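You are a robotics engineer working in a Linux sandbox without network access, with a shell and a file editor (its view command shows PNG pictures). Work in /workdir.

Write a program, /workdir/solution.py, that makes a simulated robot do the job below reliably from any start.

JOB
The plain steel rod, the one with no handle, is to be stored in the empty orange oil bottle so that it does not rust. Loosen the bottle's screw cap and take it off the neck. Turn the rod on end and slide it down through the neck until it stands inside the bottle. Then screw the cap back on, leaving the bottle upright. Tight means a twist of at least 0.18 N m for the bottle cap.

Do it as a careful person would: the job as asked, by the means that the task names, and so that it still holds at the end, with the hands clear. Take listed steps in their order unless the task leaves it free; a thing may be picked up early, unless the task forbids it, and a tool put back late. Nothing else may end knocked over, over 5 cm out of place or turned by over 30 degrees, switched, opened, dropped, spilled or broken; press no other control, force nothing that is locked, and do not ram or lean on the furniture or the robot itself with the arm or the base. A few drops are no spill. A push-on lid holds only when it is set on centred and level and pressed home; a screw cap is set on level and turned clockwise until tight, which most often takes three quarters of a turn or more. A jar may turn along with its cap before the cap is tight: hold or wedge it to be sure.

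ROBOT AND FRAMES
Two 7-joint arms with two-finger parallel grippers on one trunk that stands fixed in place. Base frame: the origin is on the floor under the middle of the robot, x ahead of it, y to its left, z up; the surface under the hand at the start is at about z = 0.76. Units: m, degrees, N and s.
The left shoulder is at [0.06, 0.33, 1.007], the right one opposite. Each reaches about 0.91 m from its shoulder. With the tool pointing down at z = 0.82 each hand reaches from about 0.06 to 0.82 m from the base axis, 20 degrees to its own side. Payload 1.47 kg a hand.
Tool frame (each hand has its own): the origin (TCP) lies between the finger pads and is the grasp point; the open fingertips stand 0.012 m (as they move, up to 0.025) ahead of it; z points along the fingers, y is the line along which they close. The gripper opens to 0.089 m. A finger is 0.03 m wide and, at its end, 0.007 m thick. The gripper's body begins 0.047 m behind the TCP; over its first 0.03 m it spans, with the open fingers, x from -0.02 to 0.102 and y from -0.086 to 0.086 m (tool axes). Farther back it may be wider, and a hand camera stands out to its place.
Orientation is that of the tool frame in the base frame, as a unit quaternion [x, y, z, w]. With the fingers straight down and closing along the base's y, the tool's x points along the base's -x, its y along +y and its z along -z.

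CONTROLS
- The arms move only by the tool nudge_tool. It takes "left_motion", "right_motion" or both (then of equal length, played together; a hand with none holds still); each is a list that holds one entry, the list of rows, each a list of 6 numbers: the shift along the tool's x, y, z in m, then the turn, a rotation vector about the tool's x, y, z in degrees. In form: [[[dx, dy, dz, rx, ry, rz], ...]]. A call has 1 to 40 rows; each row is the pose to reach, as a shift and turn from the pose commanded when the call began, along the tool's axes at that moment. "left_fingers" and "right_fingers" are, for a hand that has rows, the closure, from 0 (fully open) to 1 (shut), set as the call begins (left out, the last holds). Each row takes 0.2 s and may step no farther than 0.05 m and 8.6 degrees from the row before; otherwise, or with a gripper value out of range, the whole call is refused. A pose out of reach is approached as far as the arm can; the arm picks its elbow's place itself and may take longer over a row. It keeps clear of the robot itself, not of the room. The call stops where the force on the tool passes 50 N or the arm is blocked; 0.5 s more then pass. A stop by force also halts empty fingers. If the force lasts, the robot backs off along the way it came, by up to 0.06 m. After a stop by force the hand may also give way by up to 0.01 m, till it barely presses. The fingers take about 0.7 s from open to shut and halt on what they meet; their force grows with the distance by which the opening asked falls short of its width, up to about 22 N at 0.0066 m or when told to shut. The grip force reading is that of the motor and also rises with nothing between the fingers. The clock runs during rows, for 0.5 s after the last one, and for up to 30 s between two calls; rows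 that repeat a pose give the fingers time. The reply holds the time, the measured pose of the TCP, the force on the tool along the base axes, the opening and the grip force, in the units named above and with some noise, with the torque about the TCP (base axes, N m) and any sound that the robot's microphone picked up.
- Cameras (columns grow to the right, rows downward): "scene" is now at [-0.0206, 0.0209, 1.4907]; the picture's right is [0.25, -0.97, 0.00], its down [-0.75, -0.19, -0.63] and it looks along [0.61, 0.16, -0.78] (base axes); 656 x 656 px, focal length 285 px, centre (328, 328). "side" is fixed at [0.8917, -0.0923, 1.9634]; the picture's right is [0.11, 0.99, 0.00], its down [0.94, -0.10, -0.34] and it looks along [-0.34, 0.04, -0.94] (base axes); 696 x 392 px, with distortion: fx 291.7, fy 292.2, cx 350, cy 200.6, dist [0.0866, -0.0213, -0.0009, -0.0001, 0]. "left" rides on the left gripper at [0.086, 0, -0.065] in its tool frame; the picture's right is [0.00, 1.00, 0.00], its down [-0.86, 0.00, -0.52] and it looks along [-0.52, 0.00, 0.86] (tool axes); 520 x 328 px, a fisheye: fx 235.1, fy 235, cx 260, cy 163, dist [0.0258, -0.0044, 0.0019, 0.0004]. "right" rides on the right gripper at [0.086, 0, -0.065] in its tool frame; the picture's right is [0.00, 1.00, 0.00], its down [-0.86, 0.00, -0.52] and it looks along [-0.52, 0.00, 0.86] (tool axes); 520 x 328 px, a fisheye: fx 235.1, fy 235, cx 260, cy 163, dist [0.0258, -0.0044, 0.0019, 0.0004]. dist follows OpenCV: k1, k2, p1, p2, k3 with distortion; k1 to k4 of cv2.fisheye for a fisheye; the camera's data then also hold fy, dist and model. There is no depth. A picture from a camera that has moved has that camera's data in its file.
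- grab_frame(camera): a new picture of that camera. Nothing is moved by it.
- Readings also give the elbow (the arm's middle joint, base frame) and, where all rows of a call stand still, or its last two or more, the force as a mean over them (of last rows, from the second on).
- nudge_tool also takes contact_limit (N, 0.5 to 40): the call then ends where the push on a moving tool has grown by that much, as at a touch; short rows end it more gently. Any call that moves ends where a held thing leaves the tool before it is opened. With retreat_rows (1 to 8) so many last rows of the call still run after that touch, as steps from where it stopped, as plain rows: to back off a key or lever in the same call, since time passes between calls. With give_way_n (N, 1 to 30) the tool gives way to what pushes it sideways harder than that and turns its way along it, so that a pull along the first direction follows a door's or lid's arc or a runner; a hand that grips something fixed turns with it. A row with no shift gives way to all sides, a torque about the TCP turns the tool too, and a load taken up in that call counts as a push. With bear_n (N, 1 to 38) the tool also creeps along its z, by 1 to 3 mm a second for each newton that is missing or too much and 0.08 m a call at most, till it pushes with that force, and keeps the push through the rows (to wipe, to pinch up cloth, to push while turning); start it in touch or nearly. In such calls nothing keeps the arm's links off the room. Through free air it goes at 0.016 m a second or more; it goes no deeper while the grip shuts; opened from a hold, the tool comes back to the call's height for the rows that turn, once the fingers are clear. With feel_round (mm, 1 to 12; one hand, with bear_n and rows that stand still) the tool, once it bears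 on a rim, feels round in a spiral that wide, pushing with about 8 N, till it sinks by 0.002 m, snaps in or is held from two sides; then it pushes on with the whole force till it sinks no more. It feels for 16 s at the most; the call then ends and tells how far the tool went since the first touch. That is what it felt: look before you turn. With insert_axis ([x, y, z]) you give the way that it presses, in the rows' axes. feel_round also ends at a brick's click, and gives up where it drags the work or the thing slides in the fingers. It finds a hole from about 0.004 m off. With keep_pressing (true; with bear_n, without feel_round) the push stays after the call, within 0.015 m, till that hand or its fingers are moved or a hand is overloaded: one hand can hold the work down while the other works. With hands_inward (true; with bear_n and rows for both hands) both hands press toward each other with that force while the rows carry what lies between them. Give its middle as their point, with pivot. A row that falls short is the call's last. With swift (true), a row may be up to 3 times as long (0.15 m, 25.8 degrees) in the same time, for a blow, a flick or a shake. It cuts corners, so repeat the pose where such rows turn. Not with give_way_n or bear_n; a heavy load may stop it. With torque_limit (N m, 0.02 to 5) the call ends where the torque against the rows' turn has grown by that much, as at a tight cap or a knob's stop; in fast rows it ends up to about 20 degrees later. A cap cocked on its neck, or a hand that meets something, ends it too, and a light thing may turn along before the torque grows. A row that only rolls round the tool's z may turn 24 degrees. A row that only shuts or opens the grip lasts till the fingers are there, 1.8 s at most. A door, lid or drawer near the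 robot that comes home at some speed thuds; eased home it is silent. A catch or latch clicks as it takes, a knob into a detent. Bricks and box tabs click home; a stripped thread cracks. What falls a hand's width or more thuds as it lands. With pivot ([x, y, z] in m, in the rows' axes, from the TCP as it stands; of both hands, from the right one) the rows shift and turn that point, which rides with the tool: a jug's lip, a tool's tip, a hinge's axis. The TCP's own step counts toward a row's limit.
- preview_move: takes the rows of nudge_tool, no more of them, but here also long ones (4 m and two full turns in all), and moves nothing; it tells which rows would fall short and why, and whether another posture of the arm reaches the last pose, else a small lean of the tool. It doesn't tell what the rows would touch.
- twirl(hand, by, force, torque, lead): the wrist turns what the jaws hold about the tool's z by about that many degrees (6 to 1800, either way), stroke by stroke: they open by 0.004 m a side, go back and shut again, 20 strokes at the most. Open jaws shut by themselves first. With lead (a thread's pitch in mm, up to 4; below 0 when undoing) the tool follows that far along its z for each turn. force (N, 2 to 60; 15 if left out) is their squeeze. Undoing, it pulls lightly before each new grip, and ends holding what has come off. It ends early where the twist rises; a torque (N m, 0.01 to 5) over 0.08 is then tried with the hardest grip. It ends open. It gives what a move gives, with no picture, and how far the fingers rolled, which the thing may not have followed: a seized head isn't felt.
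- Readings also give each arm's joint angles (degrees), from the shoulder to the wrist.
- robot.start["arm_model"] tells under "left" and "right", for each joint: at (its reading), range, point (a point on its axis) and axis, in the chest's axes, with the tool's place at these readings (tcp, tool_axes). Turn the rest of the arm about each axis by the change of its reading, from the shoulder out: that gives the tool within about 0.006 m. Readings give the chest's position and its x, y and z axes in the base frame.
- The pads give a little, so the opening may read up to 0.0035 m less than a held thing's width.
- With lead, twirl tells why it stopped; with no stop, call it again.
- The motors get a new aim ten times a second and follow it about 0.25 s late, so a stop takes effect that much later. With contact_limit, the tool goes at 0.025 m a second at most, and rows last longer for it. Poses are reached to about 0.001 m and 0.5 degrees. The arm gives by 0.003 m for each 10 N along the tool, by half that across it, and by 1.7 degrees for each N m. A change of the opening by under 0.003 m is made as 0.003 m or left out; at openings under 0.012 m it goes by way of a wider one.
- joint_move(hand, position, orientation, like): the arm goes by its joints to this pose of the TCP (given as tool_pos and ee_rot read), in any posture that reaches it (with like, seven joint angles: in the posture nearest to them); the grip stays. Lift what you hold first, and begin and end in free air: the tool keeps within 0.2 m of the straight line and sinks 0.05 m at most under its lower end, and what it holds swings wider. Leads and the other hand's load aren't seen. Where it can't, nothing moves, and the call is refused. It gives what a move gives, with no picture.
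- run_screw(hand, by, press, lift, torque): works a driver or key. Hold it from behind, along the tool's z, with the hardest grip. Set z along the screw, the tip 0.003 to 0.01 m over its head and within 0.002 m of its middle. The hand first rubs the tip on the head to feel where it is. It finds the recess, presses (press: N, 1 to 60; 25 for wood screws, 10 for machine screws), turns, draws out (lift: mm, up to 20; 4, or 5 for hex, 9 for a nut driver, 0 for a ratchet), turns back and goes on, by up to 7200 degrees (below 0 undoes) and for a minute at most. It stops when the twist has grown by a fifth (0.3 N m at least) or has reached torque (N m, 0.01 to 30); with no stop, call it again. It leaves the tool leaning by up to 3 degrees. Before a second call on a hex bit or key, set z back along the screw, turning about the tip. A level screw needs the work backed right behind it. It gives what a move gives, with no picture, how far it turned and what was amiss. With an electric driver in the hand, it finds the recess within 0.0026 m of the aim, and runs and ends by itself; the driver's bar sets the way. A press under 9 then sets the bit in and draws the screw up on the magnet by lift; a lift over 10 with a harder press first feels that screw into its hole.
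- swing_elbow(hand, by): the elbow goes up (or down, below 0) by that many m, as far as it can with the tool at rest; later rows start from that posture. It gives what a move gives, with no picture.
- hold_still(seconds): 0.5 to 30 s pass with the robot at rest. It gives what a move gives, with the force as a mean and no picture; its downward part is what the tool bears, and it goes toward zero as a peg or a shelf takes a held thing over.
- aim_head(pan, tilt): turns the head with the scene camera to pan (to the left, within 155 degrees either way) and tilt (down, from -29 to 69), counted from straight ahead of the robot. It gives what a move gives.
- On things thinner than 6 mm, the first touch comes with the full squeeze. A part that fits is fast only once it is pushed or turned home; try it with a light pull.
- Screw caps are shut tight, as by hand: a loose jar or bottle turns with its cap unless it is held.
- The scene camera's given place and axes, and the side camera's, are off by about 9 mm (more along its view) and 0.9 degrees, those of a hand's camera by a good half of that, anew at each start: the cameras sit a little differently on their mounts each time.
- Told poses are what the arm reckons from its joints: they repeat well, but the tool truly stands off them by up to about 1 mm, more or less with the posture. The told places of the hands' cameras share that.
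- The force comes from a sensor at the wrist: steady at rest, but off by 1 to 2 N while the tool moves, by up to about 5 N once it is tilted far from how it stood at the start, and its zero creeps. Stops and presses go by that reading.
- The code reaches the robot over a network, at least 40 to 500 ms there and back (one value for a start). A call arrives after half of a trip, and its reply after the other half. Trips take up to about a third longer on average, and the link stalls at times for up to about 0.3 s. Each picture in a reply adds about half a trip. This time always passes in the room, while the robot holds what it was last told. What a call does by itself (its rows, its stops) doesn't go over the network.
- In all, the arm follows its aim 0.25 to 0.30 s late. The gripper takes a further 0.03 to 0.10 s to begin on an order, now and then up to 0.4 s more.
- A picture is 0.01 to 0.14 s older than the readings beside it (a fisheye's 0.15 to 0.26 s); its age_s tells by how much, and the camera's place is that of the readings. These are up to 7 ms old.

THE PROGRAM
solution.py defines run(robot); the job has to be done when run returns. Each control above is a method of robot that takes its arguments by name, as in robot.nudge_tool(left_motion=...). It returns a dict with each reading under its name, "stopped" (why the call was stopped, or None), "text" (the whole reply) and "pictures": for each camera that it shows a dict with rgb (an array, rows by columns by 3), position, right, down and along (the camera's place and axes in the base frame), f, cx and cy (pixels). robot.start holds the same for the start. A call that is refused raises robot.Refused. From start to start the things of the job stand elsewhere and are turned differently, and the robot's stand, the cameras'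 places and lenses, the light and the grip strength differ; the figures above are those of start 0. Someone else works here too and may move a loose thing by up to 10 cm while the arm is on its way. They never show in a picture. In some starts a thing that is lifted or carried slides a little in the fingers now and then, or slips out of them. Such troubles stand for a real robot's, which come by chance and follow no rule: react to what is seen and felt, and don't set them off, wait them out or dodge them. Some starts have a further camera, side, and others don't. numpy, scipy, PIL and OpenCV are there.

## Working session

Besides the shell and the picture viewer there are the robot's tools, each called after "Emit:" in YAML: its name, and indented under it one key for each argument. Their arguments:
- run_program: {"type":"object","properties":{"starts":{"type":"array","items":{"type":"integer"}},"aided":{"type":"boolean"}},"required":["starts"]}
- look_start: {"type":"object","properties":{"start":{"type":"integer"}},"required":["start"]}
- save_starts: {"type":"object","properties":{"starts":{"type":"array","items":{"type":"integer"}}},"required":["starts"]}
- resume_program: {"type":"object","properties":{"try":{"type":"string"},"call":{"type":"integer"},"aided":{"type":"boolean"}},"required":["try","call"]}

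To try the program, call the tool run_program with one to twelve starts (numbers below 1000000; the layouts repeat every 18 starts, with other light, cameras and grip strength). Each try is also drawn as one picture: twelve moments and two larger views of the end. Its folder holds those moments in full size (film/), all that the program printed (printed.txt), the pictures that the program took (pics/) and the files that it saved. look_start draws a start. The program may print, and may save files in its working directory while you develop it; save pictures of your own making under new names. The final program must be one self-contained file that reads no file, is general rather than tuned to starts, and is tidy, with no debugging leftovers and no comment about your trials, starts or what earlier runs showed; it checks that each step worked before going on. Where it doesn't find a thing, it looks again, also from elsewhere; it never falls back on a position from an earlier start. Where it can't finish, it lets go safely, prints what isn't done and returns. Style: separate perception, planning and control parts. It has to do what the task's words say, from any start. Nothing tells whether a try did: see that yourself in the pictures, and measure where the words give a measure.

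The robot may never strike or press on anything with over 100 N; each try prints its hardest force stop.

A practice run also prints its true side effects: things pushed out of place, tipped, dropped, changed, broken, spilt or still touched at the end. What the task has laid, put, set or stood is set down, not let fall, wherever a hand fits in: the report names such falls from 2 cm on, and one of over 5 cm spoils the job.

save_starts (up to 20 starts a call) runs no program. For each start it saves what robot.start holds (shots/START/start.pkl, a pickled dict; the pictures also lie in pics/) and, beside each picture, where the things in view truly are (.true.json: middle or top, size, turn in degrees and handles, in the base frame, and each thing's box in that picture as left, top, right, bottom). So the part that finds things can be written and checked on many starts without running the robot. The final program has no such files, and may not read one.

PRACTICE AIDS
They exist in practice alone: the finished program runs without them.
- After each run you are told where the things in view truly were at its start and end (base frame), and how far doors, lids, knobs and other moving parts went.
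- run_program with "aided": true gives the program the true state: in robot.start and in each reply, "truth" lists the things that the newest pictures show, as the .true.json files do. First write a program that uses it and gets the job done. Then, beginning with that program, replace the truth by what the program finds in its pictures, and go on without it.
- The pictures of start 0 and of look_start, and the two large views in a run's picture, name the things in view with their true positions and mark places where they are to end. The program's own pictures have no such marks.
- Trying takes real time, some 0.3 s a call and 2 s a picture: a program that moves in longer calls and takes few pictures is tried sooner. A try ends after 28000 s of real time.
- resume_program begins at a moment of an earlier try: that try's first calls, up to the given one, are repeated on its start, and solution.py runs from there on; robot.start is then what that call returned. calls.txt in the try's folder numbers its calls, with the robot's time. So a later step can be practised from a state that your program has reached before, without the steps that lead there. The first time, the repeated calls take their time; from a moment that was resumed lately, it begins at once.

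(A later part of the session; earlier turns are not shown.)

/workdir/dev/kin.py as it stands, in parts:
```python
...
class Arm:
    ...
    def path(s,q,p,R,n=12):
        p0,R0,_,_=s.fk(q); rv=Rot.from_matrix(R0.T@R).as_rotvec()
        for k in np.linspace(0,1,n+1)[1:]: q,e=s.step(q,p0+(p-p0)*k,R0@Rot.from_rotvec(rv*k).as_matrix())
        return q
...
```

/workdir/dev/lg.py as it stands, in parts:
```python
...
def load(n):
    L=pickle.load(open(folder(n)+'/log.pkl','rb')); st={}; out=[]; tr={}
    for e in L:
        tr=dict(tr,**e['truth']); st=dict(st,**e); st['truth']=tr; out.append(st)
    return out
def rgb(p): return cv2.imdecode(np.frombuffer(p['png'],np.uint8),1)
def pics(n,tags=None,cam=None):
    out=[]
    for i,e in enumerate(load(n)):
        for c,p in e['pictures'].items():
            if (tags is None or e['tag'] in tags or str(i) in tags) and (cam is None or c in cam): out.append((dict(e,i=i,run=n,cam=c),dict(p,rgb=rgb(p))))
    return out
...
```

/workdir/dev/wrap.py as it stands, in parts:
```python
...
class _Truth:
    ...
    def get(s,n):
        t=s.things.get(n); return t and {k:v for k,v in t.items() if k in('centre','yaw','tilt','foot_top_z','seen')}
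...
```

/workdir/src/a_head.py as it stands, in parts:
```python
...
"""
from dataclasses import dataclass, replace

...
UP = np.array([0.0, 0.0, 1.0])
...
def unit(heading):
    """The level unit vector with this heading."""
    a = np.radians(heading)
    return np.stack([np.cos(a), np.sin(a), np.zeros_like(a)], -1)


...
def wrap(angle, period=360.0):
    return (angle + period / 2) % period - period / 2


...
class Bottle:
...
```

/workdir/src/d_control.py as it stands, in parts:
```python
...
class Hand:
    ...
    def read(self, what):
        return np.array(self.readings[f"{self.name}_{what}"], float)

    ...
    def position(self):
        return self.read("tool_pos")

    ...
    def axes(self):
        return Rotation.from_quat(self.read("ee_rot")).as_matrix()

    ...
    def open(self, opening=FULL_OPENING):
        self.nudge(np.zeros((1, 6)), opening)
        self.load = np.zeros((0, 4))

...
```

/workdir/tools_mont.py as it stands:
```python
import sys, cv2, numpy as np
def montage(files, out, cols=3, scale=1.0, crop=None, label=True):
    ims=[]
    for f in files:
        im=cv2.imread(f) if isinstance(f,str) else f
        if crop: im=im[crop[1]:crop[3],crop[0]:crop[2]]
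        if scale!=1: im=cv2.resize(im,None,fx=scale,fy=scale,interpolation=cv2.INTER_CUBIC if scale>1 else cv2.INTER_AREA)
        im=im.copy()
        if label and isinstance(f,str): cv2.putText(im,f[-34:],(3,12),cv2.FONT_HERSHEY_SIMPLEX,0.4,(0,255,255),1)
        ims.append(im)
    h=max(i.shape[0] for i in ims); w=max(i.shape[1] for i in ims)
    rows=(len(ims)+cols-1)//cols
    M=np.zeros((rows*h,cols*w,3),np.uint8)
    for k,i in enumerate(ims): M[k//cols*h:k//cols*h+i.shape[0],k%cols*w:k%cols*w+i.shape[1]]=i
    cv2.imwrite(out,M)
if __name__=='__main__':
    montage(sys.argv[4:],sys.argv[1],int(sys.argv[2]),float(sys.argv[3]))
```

View /workdir/v/b.png

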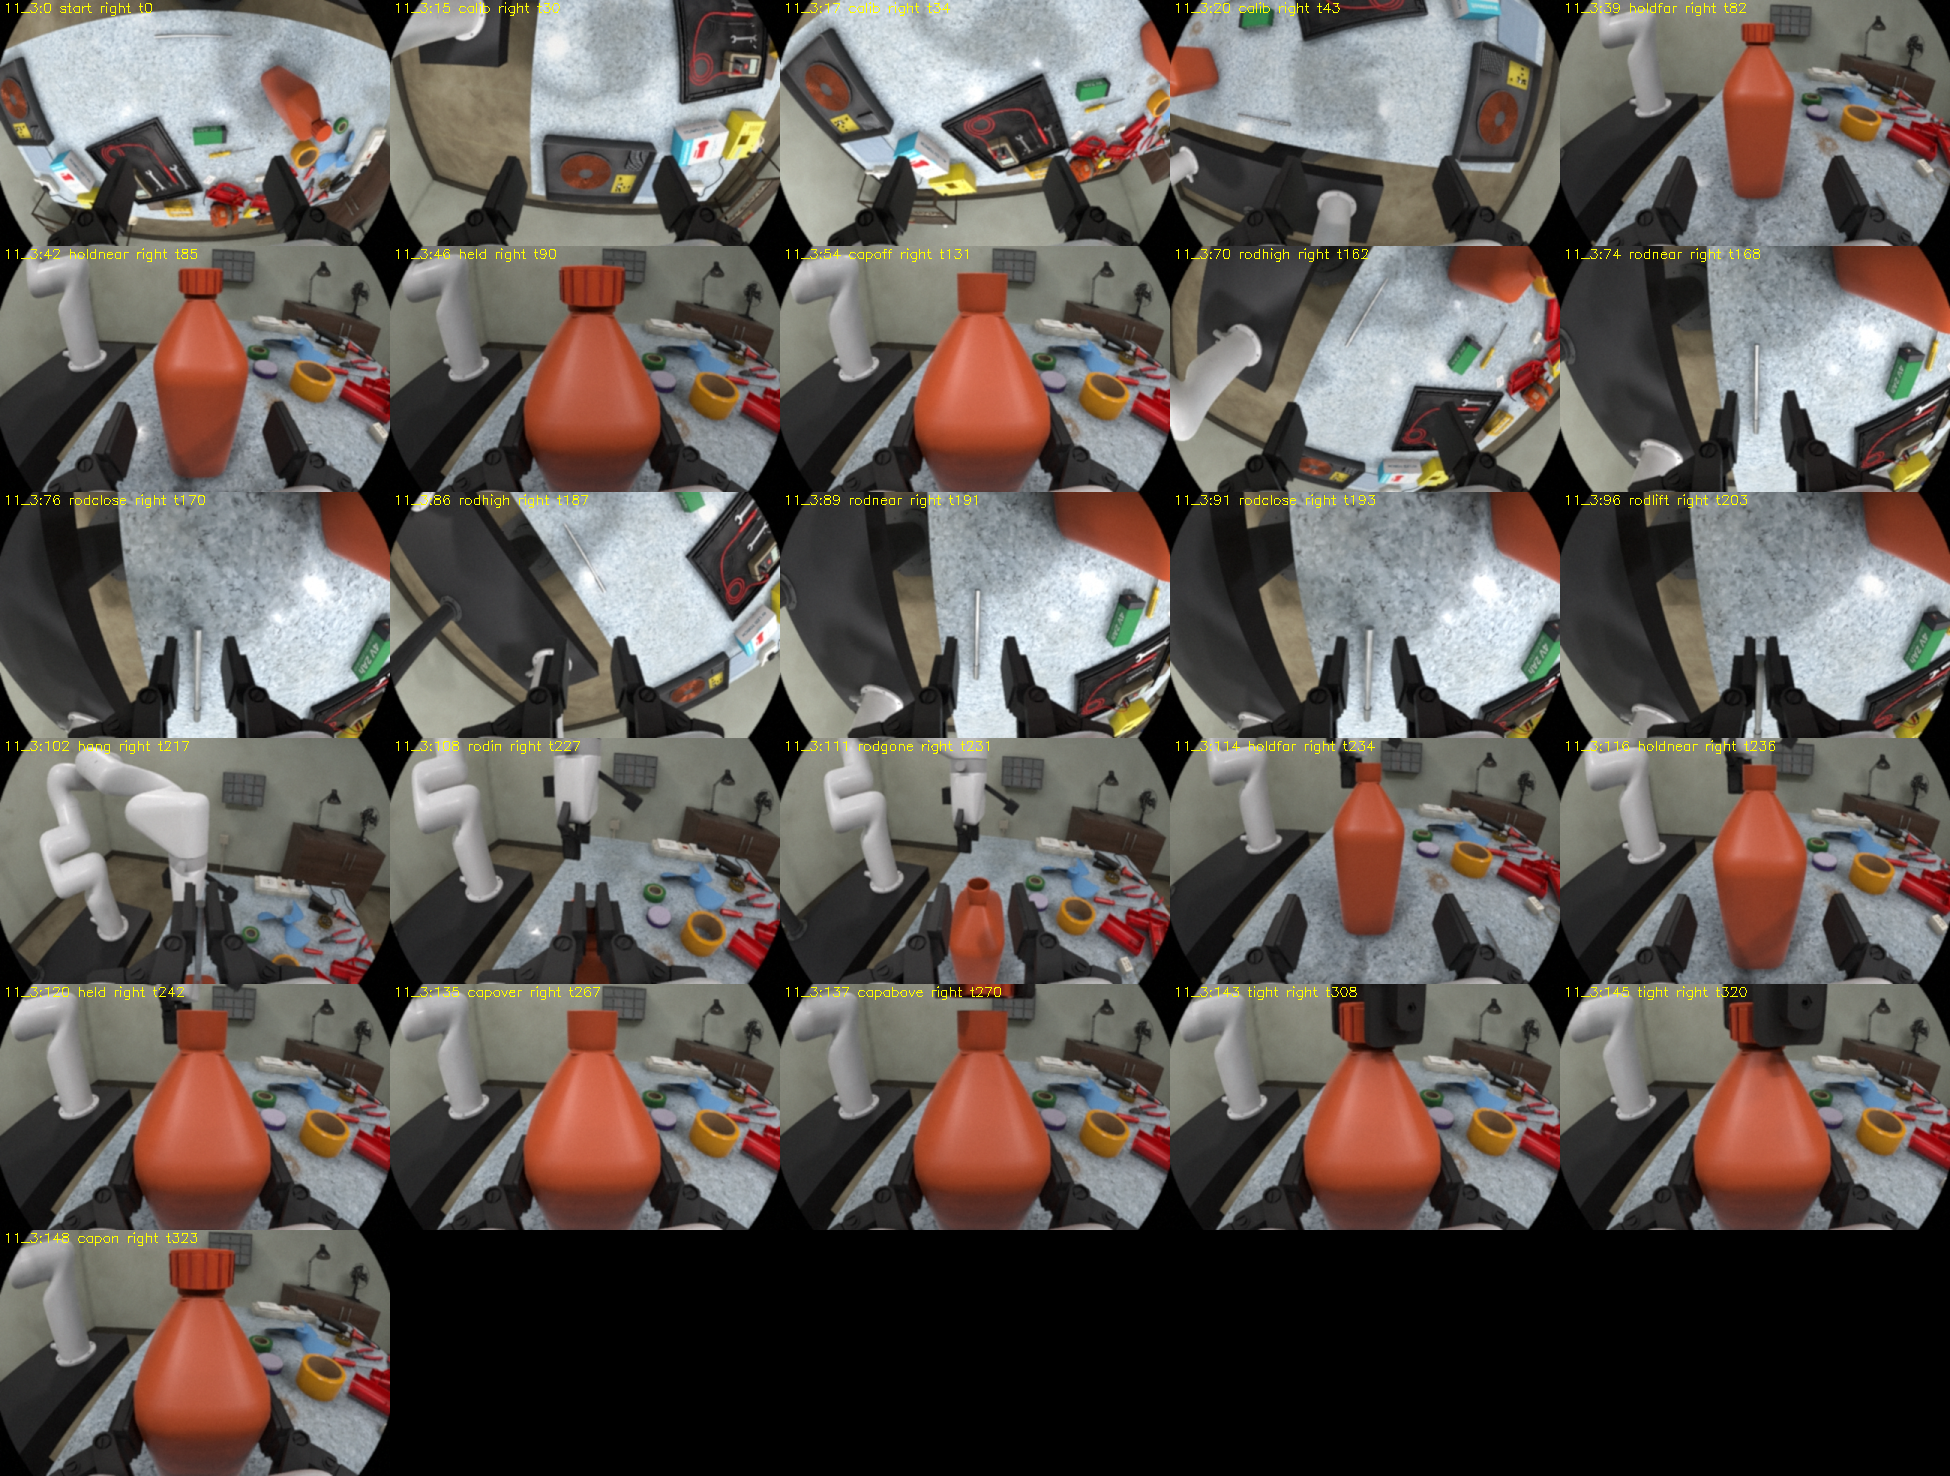

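View /workdir/v/a.png

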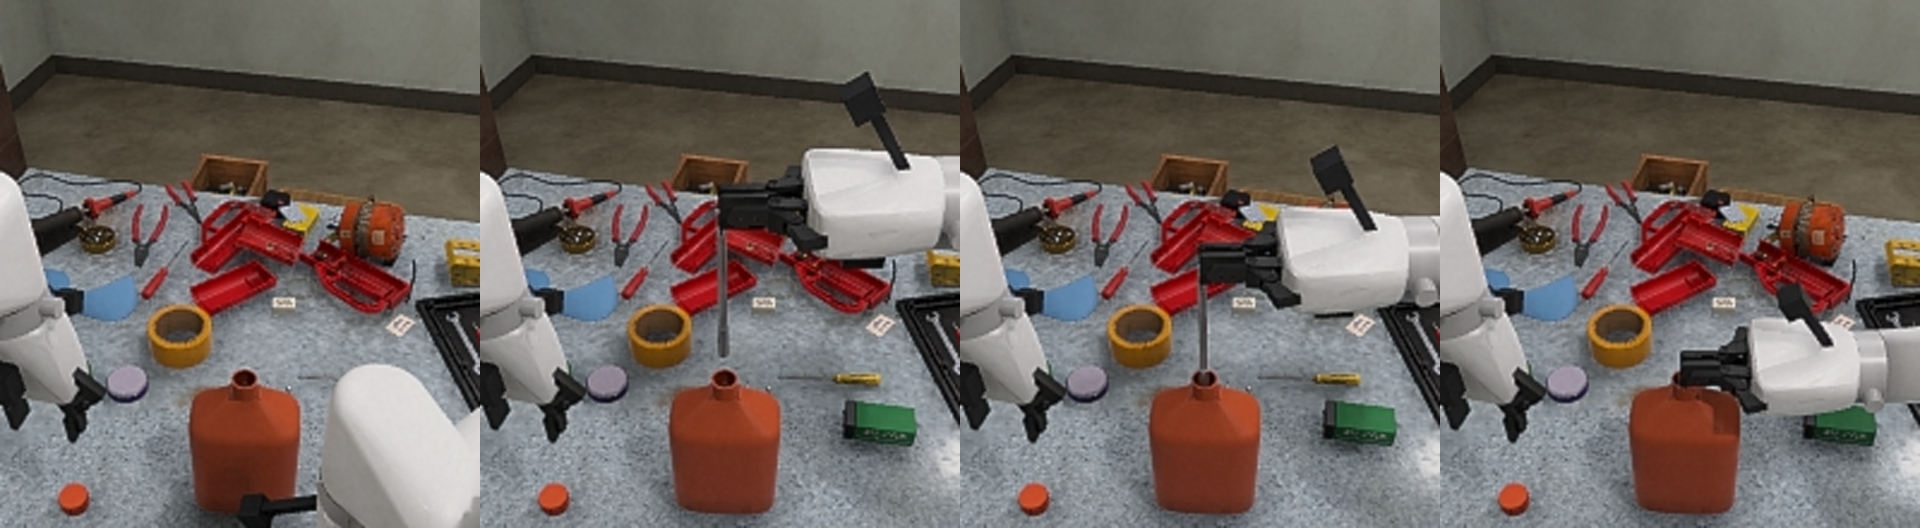

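```bash
cd /workdir; cat runs/011_start3/log.txt | cut -c1-220 | head -70; mkdir -p src; cat > src/b1_view.py <<'E'

# ----------------------------------------------------------------------------------------------------------------
# Perception: cameras
# ----------------------------------------------------------------------------------------------------------------

class View:
    """One picture with its camera. mount is the camera's shift (m) and turn (rad) from its told place, in its axes."""

    def __init__(self, picture, mount=np.zeros(6)):
        self.picture = picture
        self.rgb = np.asarray(picture["rgb"], np.float32)[..., :3]
        told = np.column_stack([picture["right"], picture["down"], picture["along"]])
        self.position = np.asarray(picture["position"]) + told @ mount[:3]
        self.axes = told @ Rotation.from_rotvec(mount[3:]).as_matrix()
        self.focal = np.array([picture["f"], picture.get("fy", picture["f"])])
        self.centre = np.array([picture["cx"], picture["cy"]]) - 0.5
        self.fisheye = np.asarray(picture["dist"]) if picture.get("model") == "fisheye" else None

    def bend(self, angle):
        """The distance from the picture's centre, in focal lengths, of a ray at this angle to the camera's axis."""
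        if self.fisheye is None:
            return np.tan(np.minimum(angle, 1.5))
        return angle * np.polyval(np.r_[self.fisheye[::-1], 1.0], angle ** 2)

    def project(self, points):
        local = (points - self.position) @ self.axes
        aside = np.linalg.norm(local[..., :2], axis=-1, keepdims=True) + 1e-12
        return self.centre + self.focal * local[..., :2] / aside * self.bend(np.arctan2(aside, local[..., 2:]))

    def rays(self, pixels):
        offset = (pixels - self.centre) / self.focal
        aside = np.linalg.norm(offset, axis=-1, keepdims=True) + 1e-12
        angles = np.linspace(0, 1.5, 1500)
        angle = np.interp(aside, self.bend(angles), angles)
        return np.concatenate([offset / aside * np.sin(angle), np.cos(angle)], -1) @ self.axes.T

    def on_level(self, pixels, z):
        """Where the rays of these pixels meet the level plane at z."""
        rays = self.rays(pixels)
        return self.position + rays * (z - self.position[2]) / rays[..., 2:]

    def shows(self, pixels):
        """Which pixels lie inside the picture, and inside a fisheye's circle."""
        size = np.array(self.rgb.shape[1::-1])
        inside = ((pixels > 2) & (pixels < size - 3)).all(-1)
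        if self.fisheye is not None:
            inside &= np.linalg.norm(pixels - self.centre, axis=-1) < size[0] / 2 - 6
        return inside

    def chart(self, points):
        """The colours at a grid of points, and where they are in view."""
        pixels = self.project(points)
        return sample(self.rgb, pixels), self.shows(pixels)


def sample(image, pixels):
    """The image's values at a grid of pixels."""
    return cv2.remap(image, pixels.astype(np.float32), None, cv2.INTER_LINEAR, borderMode=cv2.BORDER_REPLICATE)


def level_grid(middle, half_sizes, step, heading=0.0):
    """A level grid of points round the middle. Its columns run along the heading."""
    along, across = (np.arange(-round(half / step), round(half / step) + 1) * step for half in half_sizes)
    return middle + along[None, :, None] * unit(heading) + across[:, None, None] * unit(heading + 90.0)


def blur(image, sigma):
    return cv2.GaussianBlur(image.astype(np.float32), (0, 0), sigma)


def peak_offset(before, peak, after):
    """Where a parabola through three evenly spaced values peaks, in steps from the middle one."""
    return np.clip(0.5 * (after - before) / np.maximum(2 * peak - before - after, 1e-9), -0.5, 0.5)


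def pale(rgb):
    """Which colours are light and nearly grey, as the bench's top is."""
    most, least = rgb.max(-1), rgb.min(-1)
    return (least > 0.6 * most) & (most > 0.45 * np.percentile(most, 85))


def texture_matches(first, second, grid, reach):
    """Pairs of pixels at which two views show the same spot of the bench's grain."""
    half, charts, usable = 14, [], []
    for view in (first, second):
        colours, shown = view.chart(grid)
        rays = grid - view.position
        steep = -rays[..., 2] > 0.55 * np.linalg.norm(rays, axis=-1)
        grey = np.log(colours.mean(-1) + 5)
        charts.append(blur(grey, 0.8) - blur(grey, 3.0))
        usable.append(shown & steep & pale(blur(colours, 2.0)))
    usable = ndimage.minimum_filter(usable[0] & usable[1], 2 * half + 1)
    spots, edge = [], half + reach
    for row in range(edge, grid.shape[0] - edge, half):
        for column in range(edge, grid.shape[1] - edge, half):
            if not usable[row, column]:
                continue
            patch = charts[0][row - half:row + half + 1, column - half:column + half + 1]
            window = charts[1][row - edge:row + edge + 1, column - edge:column + edge + 1]
            fit = cv2.matchTemplate(window, patch, cv2.TM_CCOEFF_NORMED)
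            i, j = np.unravel_index(fit.argmax(), fit.shape)
            if fit[i, j] > 0.5 and 0 < min(i, j) and max(i, j) < 2 * reach:
                down, right = i - reach + peak_offset(*fit[i - 1:i + 2, j]), j - reach + peak_offset(*fit[i, j - 1:j + 2])
                moved = down * (grid[1, 0] - grid[0, 0]) + right * (grid[0, 1] - grid[0, 0])
                spots.append([grid[row, column], grid[row, column] + moved])
    spots = np.reshape(spots, (-1, 2, 3))
    return first.project(spots[:, 0]), second.project(spots[:, 1])


def calibrate(pictures, table):
    """The mount of a hand's camera that makes its pictures of the bench agree, or None where they don't."""
    mount, spread = np.zeros(6), np.array([0.005] * 3 + [0.009] * 3)
    pairs = list(combinations(range(len(pictures)), 2))
    for reach in (16, 4):
        views = [View(picture, mount) for picture in pictures]
        middle = np.mean([view.on_level(view.centre, table) for view in views], 0)
        grid = level_grid(middle, (0.4, 0.4), 0.0015)
        matches = [texture_matches(views[a], views[b], grid, reach) for a, b in pairs]

        def misfits(mount):
            views = [View(picture, mount) for picture in pictures]
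            return np.concatenate([(views[a].on_level(first, table) - views[b].on_level(second, table))[:, :2]
                                   for (a, b), (first, second) in zip(pairs, matches)])

        mount = least_squares(lambda m: np.r_[misfits(m).ravel() / 0.0005, m / spread], mount,
                              x_scale=spread, loss="soft_l1").x
    agreeing = np.linalg.norm(misfits(mount), axis=1) < 0.001
    if DEBUG: print([len(m[0]) for m in matches], agreeing.mean(), np.median(np.linalg.norm(misfits(mount), axis=1)))
    return mount if agreeing.sum() >= 30 and agreeing.mean() > 0.6 else None
E
sed -i 's/^from dataclasses import dataclass, replace/from dataclasses import dataclass, replace\nfrom itertools import combinations/' src/a_head.py
cat > dev/see.py <<'E'
import glob,sys
sys.path.insert(0,'/workdir/dev')
from lg import *
DEBUG=False
for f in sorted(glob.glob('/workdir/src/[ab]*.py')): exec(compile(open(f).read(),f,'exec'))
np.set_printoptions(precision=4,suppress=True,linewidth=200)
def t_bottle(e):
    t=e['truth']['oil bottle']; return Bottle(np.array([*t['centre'][:2],0.76]),t['yaw'])
@functools.lru_cache(100)
def mount_of(r,cam):
    if cam=='scene': return np.zeros(6)
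    return calibrate([p for e,p in pics(r,['calib'],[cam])],0.76)
def save(im,name='a'): cv2.imwrite('/workdir/v/%s.png'%name,np.clip(im,0,255).astype(np.uint8)[...,::-1] if im.ndim==3 else np.clip(im,0,255).astype(np.uint8))
def u8(im):
    im=np.clip(im,0,255).astype(np.uint8)
    return np.ascontiguousarray(im[...,::-1]) if im.ndim==3 else cv2.cvtColor(im,cv2.COLOR_GRAY2BGR)
E
cat > dev/t_cal.py <<'E'
import sys; sys.path.insert(0,'/workdir/dev')
import see,time
from see import *
see.DEBUG=True
for r in sys.argv[1:]:
    for cam in ('left','right'):
        ps=[p for e,p in pics(r,['calib'],[cam])]
        if not ps: continue
        t=time.time(); m=calibrate(ps,0.76); print(r,cam,None if m is None else ((m[:3]*1000).round(1),np.degrees(m[3:]).round(2)),round(time.time()-t,1))
E
python3 dev/t_cal.py 7 9_0 10 11_2 11_3
```

```text
[3] home [  66.   -56.4  -46.1  119.7  -38.   103.1 -154. ] [ 62.6949 -53.81   -45.7214 120.0866 -36.066  101.0392 -76.4446]
[5] home [ 60.2 -51.7 -45.2 120.3 -34.5  99.6 -78.1]
[10] home [  15.   -31.3  -22.4  123.1  -11.4   86.1 -103.6] [ 62.693  -53.8083 -45.7162 120.0816 -36.062  101.0431 -76.4436]
[12] home [ 60.3 -52.  -45.3 120.5 -34.7  99.6 -77.9]
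[53] turn (1.099995554208049, np.int64(100)) 66.0
[63] cap width 0.0349
[90] hold 0.0736
[128] ['fingers rolled: -450.0', 'strokes: 4', 'stopped: it has come off its thread and is still held'] [  0.4414   0.1294   0.9919 125.9987  89.8979] 0.0349
[147]    reply nudge_tool ['stopped in row 19 (left hand): the force on the tool changed by as much as was asked; the commanded pose now l']
[147] cap down True [ 0.3701  0.3291  0.7871 -0.2292 90.0005] 0.0346
[174]    reply nudge_tool ['stopped in row 19 (right hand): the force on the tool changed by as much as was asked; the commanded pose now ']
[174] touch True [ 0.3181 -0.0059  0.7845 90.     90.    ]
[177] rod width 0.007 end 1
[180]    reply nudge_tool ['stopped in row 11 (right hand): the held thing left the tool; the commanded pose is now the measured one']
[180] ROD FAIL the right hand did not get where it was sent (stopped in row 11 (right hand): the held thing left the tool; the commanded pose is now the measured one) [ 0.3182 -0.0052  0.8451 90.     89.8379] {'centre': 
[197]    reply nudge_tool ['stopped in row 20 (right hand): the force on the tool changed by as much as was asked; the commanded pose now ']
[197] touch True [ 0.318  -0.0049  0.7845 90.     90.1621]
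[200] rod width 0.007 end 1
[217] route right 0.5 [-0.  1. -0. -0.  1.  1. -1.] [ 135.4  -50.8  -81.   112.7   49.7   36.9 -102.5]
[217] hang [  0.4454   0.1089   1.1848 104.7689   0.0495] 0.007 {'centre': [0.439, 0.13, 1.096], 'yaw': 88.0, 'tilt': 90, 'foot_top_z': [1.009, 1.182], 'seen': 216.9}
[227] rim False [  0.4451   0.1086   0.987  104.8815  -0.3606] 0.007
[227] {'centre': [0.44, 0.131, 0.898], 'yaw': -164.0, 'tilt': 90, 'foot_top_z': [0.811, 0.984], 'seen': 227.0}
[229] ['chest axes: [[1.0, 0.0, 0.0], [0.0, 1.0, 0.0], [0.0, 0.0, 1.0]]', 'head pan, tilt: [13.4, 43.1]']
[231] {'centre': [0.44, 0.131, 0.851], 'yaw': 105.0, 'tilt': 90, 'foot_top_z': [0.764, 0.937], 'seen': 230.6} {'centre': [0.44, 0.129, 0.865], 'yaw': 101.0, 'tilt': 0, 'foot_top_z': [0.76, 0.97], 'seen': 230.6}
[242] hold 0.0736
[251] cap width 0.0346
[267] route left 0.51 [ 2. -0. -1.  0. -1. -0.  1.] [ 27.6  -9.5   0.  113.4   0.4  76.2 147.4]
[267] {'centre': [0.439, 0.13, 1.034], 'yaw': -168.0, 'tilt': 0, 'foot_top_z': [1.024, 1.044], 'seen': 267.2} {'centre': [0.44, 0.129, 0.865], 'yaw': 101.0, 'tilt': 0, 'foot_top_z': [0.76, 0.971], 'seen': 267.2} [  0.440
[275] seat False [  0.4401   0.129    0.982  119.8994  90.0991]
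[292] ['head pan, tilt: [13.4, 43.1]'] [  0.4441   0.1281   0.9821 119.9985  90.0573] [-4.3  1.4  5.7]
[298] turn None [ 0.4441  0.128   0.9809 20.0357 90.3384] [0.   0.1  0.03] [-4.   0.5  3.9]
[304] turn None [  0.4442   0.1289   0.9798 -79.6992  89.9266] [0.2  0.03 0.03] [-3.1  0.9  3.4]
[308]    reply nudge_tool ['stopped in row 16 (left hand): the torque grew by the amount asked; the commanded pose is now the measured one']
[308] turn stopped in row 16 (left hand): the torque grew by the amount asked; the commanded pose is now the measured one [   0.4444    0.1282    0.979  -140.3764   90.    ] [-0.04 -0.06 -0.21] [-0.7  0.3 -0.2]
[308] {'centre': [0.443, 0.128, 0.964], 'yaw': -66.0, 'tilt': 0, 'foot_top_z': [0.954, 0.974], 'seen': 307.6} {'centre': [0.443, 0.128, 0.865], 'yaw': 101.0, 'tilt': 0, 'foot_top_z': [0.76, 0.971], 'seen': 307.6}
[320] ['fingers rolled: 1.0', 'strokes: 2', 'stopped: the twist at the wrist rose to the torque asked for'] [   0.4448    0.1282    0.9789 -149.5099   89.8895] 0.0512
[320] {'centre': [0.444, 0.128, 0.964], 'yaw': -77.0, 'tilt': 0, 'foot_top_z': [0.954, 0.974], 'seen': 319.9} {'centre': [0.444, 0.128, 0.865], 'yaw': 100.0, 'tilt': 0, 'foot_top_z': [0.76, 0.971], 'seen': 319.9}
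[330] route left 0.98 [ 0. -0. -0.  0. -0.  0. -0.] [ 33.8  -8.6  -5.6 115.8  -0.9  72.8 -91.2]
[317, 383, 292] 0.9516129032258065 0.00023375314985576068
7 left (array([ 3. , -0.3,  7.7]), array([ 0.43, -0.04,  0.94])) 1.2
[279, 382, 276] 0.9669156883671292 0.00020274567066905073
7 right (array([ 0.7, -1.9, -7.3]), array([-0.45, -0.53,  0.07])) 1.1
[321, 396, 306] 0.9530791788856305 0.0002351699804520429
9_0 left (array([2.9, 0. , 6.9]), array([ 0.44, -0.02,  0.91])) 1.1
[277, 381, 270] 0.9622844827586207 0.0002481879713633456
9_0 right (array([ 0.9, -2.5, -5.1]), array([-0.46, -0.59,  0.17])) 1.0
[267, 284, 257] 0.9170792079207921 0.00025614574670865145
11_2 left (array([5.3, 3.1, 1.2]), array([0.34, 0.01, 0.53])) 1.0
[192, 254, 231] 0.9645494830132939 0.0001875335265366772
11_2 right (array([ 4.6,  5.9, -1.3]), array([-0.39, -0.76,  0.06])) 1.0
[281, 359, 297] 0.9498399146211313 0.00022661857521158658
11_3 left (array([ 0.1,  2.1, 10.9]), array([-0.42, -0.03, -0.41])) 1.1
[195, 233, 257] 0.5970802919708029 0.0007741513749709181
11_3 right None 1.0
```

```bash
cd /workdir; cat > dev/t_cal2.py <<'E'
import sys; sys.path.insert(0,'/workdir/dev')
import see,time
from see import *
for r,cam in (('11_3','right'),('11_3','left'),('11_2','right'),('9_0','right')):
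    its=pics(r,['calib'],[cam]); ps=[p for e,p in its]
    for e,p in its:
        R=Rotation.from_quat(e[cam+'_ee_rot']).as_matrix(); pos=np.array(e[cam+'_tool_pos'])
        print(e['i'],p['age_s'],(p['position']-pos)@R,p['along']@R, p['right']@R,pos)
    views=[View(p) for p in ps]; grid=level_grid(np.mean([v.on_level(v.centre,.76) for v in views],0),(.4,.4),.0015)
    pairs=list(combinations(range(3),2)); M=[texture_matches(views[a],views[b],grid,16) for a,b in pairs]
    spread=np.array([0.005]*3+[0.009]*3)
    def mis(x):
        vs=[View(p,x[:6]+x[6+6*k:12+6*k]) for k,p in enumerate(ps)]
        return np.concatenate([(vs[a].on_level(f,.76)-vs[b].on_level(s,.76))[:,:2] for (a,b),(f,s) in zip(pairs,M)])
    sp=np.r_[spread,np.tile([.0005]*3+[.001]*3,3)]
    x=least_squares(lambda x:np.r_[mis(x).ravel()/.0005,x/sp],np.zeros(24),x_scale=sp,loss='soft_l1').x
    print(r,cam,np.median(np.linalg.norm(mis(x),axis=1)))
    for row in x.reshape(4,6): print((row[:3]*1000).round(1),np.degrees(row[3:]).round(2))
E
python3 dev/t_cal2.py; grep -n "" runs/011_start3/calls.txt | sed -n 14,22p | cut -c1-200
```

```text
15 0.244 [ 0.0874 -0.0003 -0.0655] [-0.5163 -0.0005  0.8565] [0.0008 1.0001 0.0011] [ 0.3806 -0.4198  1.0906]
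17 0.218 [ 0.0872 -0.0012 -0.0656] [-0.5148  0.0032  0.8574] [ 0.0011  0.9999 -0.0032] [ 0.4091 -0.3301  1.0599]
20 0.237 [ 0.0875 -0.0001 -0.0655] [-0.5175 -0.0013  0.8556] [0.0002 1.     0.0017] [ 0.4092 -0.36    1.0896]
11_3 right 0.00022200746214189645
[-0.6 -1.7 12.2] [-0.06 -0.13  0.54]
[ 1.2 -2.  -0.1] [-0.04  0.06 -0.01]
[-1.4  0.3 -0.3] [-0.02 -0.38  0.27]
[0.  0.2 0.6] [ 0.13  0.02 -0.06]
8 0.171 [ 0.0869 -0.0005 -0.0637] [-0.5191  0.0009  0.8547] [-0.0002  1.     -0.0011] [0.3802 0.4198 1.0902]
10 0.193 [ 0.0863 -0.001  -0.0639] [-0.5166  0.0015  0.8562] [ 0.001   1.0001 -0.001 ] [0.4098 0.3303 1.0597]
13 0.161 [ 0.0867 -0.0009 -0.064 ] [-0.5183 -0.0016  0.8551] [0.0004 0.9999 0.0021] [0.4104 0.3605 1.0898]
11_3 left 1.5610514589192822e-05
[ -19.2 -116.   353.4] [-0.26 -0.09 -0.12]
[-88.6 -36.4  -0.2] [ 0.  0. -0.]
[45.   0.3 -0.4] [-0. -0. -0.]
[-0.   0.2 30.2] [-0. -0.  0.]
15 0.235 [ 0.087  -0.0002 -0.0656] [-0.5164  0.0005  0.8563] [0.0011 1.     0.0001] [ 0.38   -0.4199  1.0899]
17 0.235 [ 0.0869 -0.0001 -0.0655] [-0.5172 -0.0004  0.8559] [-0.0003  1.0001  0.0004] [ 0.4099 -0.3301  1.0604]
20 0.247 [ 0.0871 -0.     -0.0655] [-0.5165 -0.0013  0.8563] [0.0004 1.     0.0017] [ 0.4097 -0.3601  1.0901]
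11_2 right 0.0002144672902830962
[5.1 3.3 6. ] [-0.38 -0.76  0.03]
[ 1.3 -0.8 -0.1] [-0.03  0.03  0.02]
[-0.8  0.2 -0.1] [ 0.03 -0.01 -0.03]
[-0.   0.3  0.3] [-0.   -0.03  0.  ]
12 0.211 [ 0.087  -0.0002 -0.0657] [-0.5156 -0.0016  0.8568] [-0.0019  1.      0.0007] [ 0.3797 -0.4202  1.0898]
14 0.226 [ 0.0873 -0.0002 -0.0659] [-0.5171 -0.0014  0.856 ] [-0.0009  1.      0.0011] [ 0.4107 -0.3601  1.0698]
16 0.204 [ 0.0872 -0.0002 -0.0659] [-0.5184  0.0001  0.8552] [-0.0008  1.     -0.0005] [ 0.4098 -0.3896  1.0905]
9_0 right 7.91202571851979e-06
[ 26.8 -80.6 405.3] [-0.2  -0.22 -0.07]
[-23.6  -0.    0.7] [-0. -0. -0.]
[  0.5 -36.8 -38.3] [0. 0. 0.]
[0.2 5.3 0.2] [-0. -0. -0.]
14:14 29.6 s nudge_tool
15:15 29.8 s grab_frame
16:16 34.1 s nudge_tool
17:17 34.3 s grab_frame
18:18 38.9 s nudge_tool
19:19 43.4 s nudge_tool
20:20 43.5 s grab_frame
21:21 48.5 s nudge_tool
22:22 49.6 s nudge_tool
```

```bash
cd /workdir; cat >> dev/see.py <<'E'
import pickle,json
@functools.lru_cache(100)
def shot(n):
    st=pickle.load(open('/workdir/shots/%d/start.pkl'%n,'rb')); tr={}
    for f in glob.glob('/workdir/shots/%d/pics/*.true.json'%n):
        j=json.load(open(f)); j=j if isinstance(j,list) else j.get('things',j)
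        for t in j: tr[t['name']]=t
    return dict(st,truth=tr)
SHOTS=[0]+list(range(2,18))
E
cat > dev/t_col.py <<'E'
import sys; sys.path.insert(0,'/workdir/dev')
from see import *
for n in SHOTS:
    s=shot(n); b=t_bottle(s); out=[]
    for cam in ('scene','left','right'):
        v=View(s['pictures'][cam]); rng=np.random.default_rng(0)
        P=b.foot+rng.uniform(-.04,.04,(1,400,1))*unit(float(b.heading))+rng.uniform(-.02,.02,(1,400,1))*unit(b.heading+90.)+UP*rng.uniform(.02,.14,(1,400,1))
        c,sh=v.chart(P); c=c[sh]; c=c[(c[:,0]-c[:,1])>0.25*c[:,0]+5]
        T,sh=v.chart(level_grid(np.array([.38,0,.76]),(.1,.4),.01)); T=T[sh]; T=T[pale(T)]; w=np.median(T,0)
        if len(c)<50: out.append('%-52s'%'-'); continue
        hsv=cv2.cvtColor(c[None]/255,cv2.COLOR_RGB2HSV)[0]; h=wrap(hsv[:,0])
        out.append('h%4.1f %4.1f %4.1f s%.2f %.2f v%.2f %.2f w%3d %3d %3d'%(*np.percentile(h,[3,50,97]),*np.percentile(hsv[:,1],[3,97]),*np.percentile(hsv[:,2],[3,97]),*w))
    print('%2d'%n,' | '.join(out))
E
python3 dev/t_col.py
```

```text
 0 h11.9 14.2 15.1 s0.63 0.79 v0.43 0.84 w181 196 208 | h10.9 13.3 14.0 s0.66 0.77 v0.41 0.65 w175 182 192 | -                                                   
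 2 h12.4 14.0 14.5 s0.64 0.79 v0.60 0.86 w222 214 202 | h12.7 13.6 14.5 s0.69 0.80 v0.52 0.74 w216 206 193 | h12.2 14.7 15.5 s0.61 0.82 v0.61 0.95 w210 206 197
 3 h 7.9 13.2 14.8 s0.37 0.77 v0.31 0.40 w139 147 152 | h10.0 12.8 14.5 s0.57 0.74 v0.41 0.48 w182 188 195 | h10.9 13.4 14.8 s0.59 0.76 v0.45 0.76 w188 200 208
 4 h10.1 13.3 14.8 s0.63 0.81 v0.31 0.49 w149 152 156 | h11.5 14.0 15.0 s0.70 0.85 v0.39 0.87 w181 186 183 | h11.3 13.5 14.1 s0.62 0.78 v0.45 0.71 w183 181 179
 5 h12.2 14.0 15.1 s0.62 0.74 v0.45 0.59 w182 197 205 | h11.6 13.9 14.5 s0.61 0.77 v0.51 0.58 w182 189 194 | h10.8 12.3 14.3 s0.59 0.73 v0.43 0.67 w177 191 203
 6 h12.1 13.6 14.3 s0.67 0.79 v0.42 0.66 w176 178 178 | h 6.7 13.6 14.8 s0.36 0.74 v0.40 0.64 w161 175 186 | h11.0 12.8 14.4 s0.67 0.78 v0.53 0.72 w193 191 190
 7 h11.2 13.2 14.9 s0.60 0.75 v0.39 0.52 w166 177 183 | h11.1 13.9 14.5 s0.62 0.73 v0.49 0.63 w188 202 212 | h11.5 14.4 15.6 s0.60 0.77 v0.48 0.70 w190 202 206
 8 h10.8 14.1 15.2 s0.58 0.77 v0.37 0.69 w153 169 180 | h11.3 14.4 15.4 s0.66 0.78 v0.41 1.00 w178 186 185 | h11.9 13.2 14.8 s0.66 0.75 v0.65 0.86 w168 178 186
 9 h13.1 15.1 16.8 s0.69 0.84 v0.69 1.00 w228 232 226 | h11.3 13.8 14.8 s0.47 0.79 v0.50 0.73 w188 189 186 | -                                                   
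10 h13.4 14.3 15.5 s0.72 0.82 v0.47 0.73 w215 221 222 | h11.6 14.4 15.5 s0.52 0.76 v0.45 0.53 w196 202 200 | h11.4 14.5 15.4 s0.54 0.76 v0.52 0.72 w187 199 201
11 h12.3 14.3 15.4 s0.63 0.80 v0.43 0.80 w202 206 203 | h12.1 14.9 15.6 s0.67 0.83 v0.44 0.91 w187 189 183 | h13.0 15.1 15.8 s0.67 0.80 v0.62 0.89 w200 204 196
12 h13.3 14.5 15.6 s0.71 0.82 v0.42 0.90 w200 205 209 | h11.3 14.0 15.2 s0.66 0.78 v0.41 0.70 w169 178 183 | h11.4 13.5 15.1 s0.63 0.74 v0.55 0.83 w184 198 208
13 h13.6 14.7 15.2 s0.78 0.84 v0.58 0.79 w189 183 172 | h12.0 14.6 15.9 s0.60 0.79 v0.61 1.00 w205 212 209 | -                                                   
14 h14.0 14.8 15.5 s0.70 0.80 v0.49 0.76 w182 188 180 | h12.0 15.0 15.8 s0.65 0.76 v0.42 0.83 w191 206 207 | h12.3 13.8 15.2 s0.66 0.79 v0.60 0.86 w194 194 188
15 h12.7 14.8 15.8 s0.65 0.78 v0.44 0.65 w191 202 202 | h13.4 16.0 16.8 s0.72 0.80 v0.46 0.63 w186 199 191 | h11.6 14.1 15.1 s0.61 0.80 v0.37 0.57 w153 159 162
16 h 9.1 13.2 14.7 s0.47 0.77 v0.40 0.54 w164 172 176 | h11.7 14.8 15.5 s0.56 0.78 v0.42 0.60 w178 190 194 | h13.0 14.3 15.4 s0.66 0.78 v0.54 0.85 w185 194 194
17 h12.7 14.7 15.7 s0.68 0.83 v0.49 0.85 w182 186 181 | h12.2 15.1 16.2 s0.72 0.80 v0.65 0.84 w214 222 219 | h12.1 14.0 15.0 s0.67 0.81 v0.51 0.77 w159 160 158
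```

```bash
cd /workdir; cat > src/b2_outline.py <<'E'

# ----------------------------------------------------------------------------------------------------------------
# Perception: the bottle and its cap
# ----------------------------------------------------------------------------------------------------------------

def orange(view):
    """Where the picture has the colour of the bottle and its cap."""
    hue, saturation, value = cv2.cvtColor(blur(view.rgb, 0.6) / 255, cv2.COLOR_RGB2HSV).transpose(2, 0, 1)
    return (hue > 7) & (hue < 22) & (saturation > 0.42) & (value > 0.17)
E
cat > dev/t_m.py <<'E'
import sys; sys.path.insert(0,'/workdir/dev')
from see import *
ims=[]
its=pics('11_3',['24','49','53','121','130','42','111','98','151'])+pics('11_2',['over','captable','capnear'])[:4]+pics('10',['side'])[-3:]
for e,p in its:
    v=View(p); m=orange(v); im=v.rgb.copy(); im[m]=im[m]*.4+np.array([0,255,0])*.6; im=u8(im)
    if e['cam']=='scene': im=im[160:488,70:590]
    ims.append(im)
montage(ims,'v/a.png',4,0.9)
E
python3 dev/t_m.py
```

```text
(no output)
```

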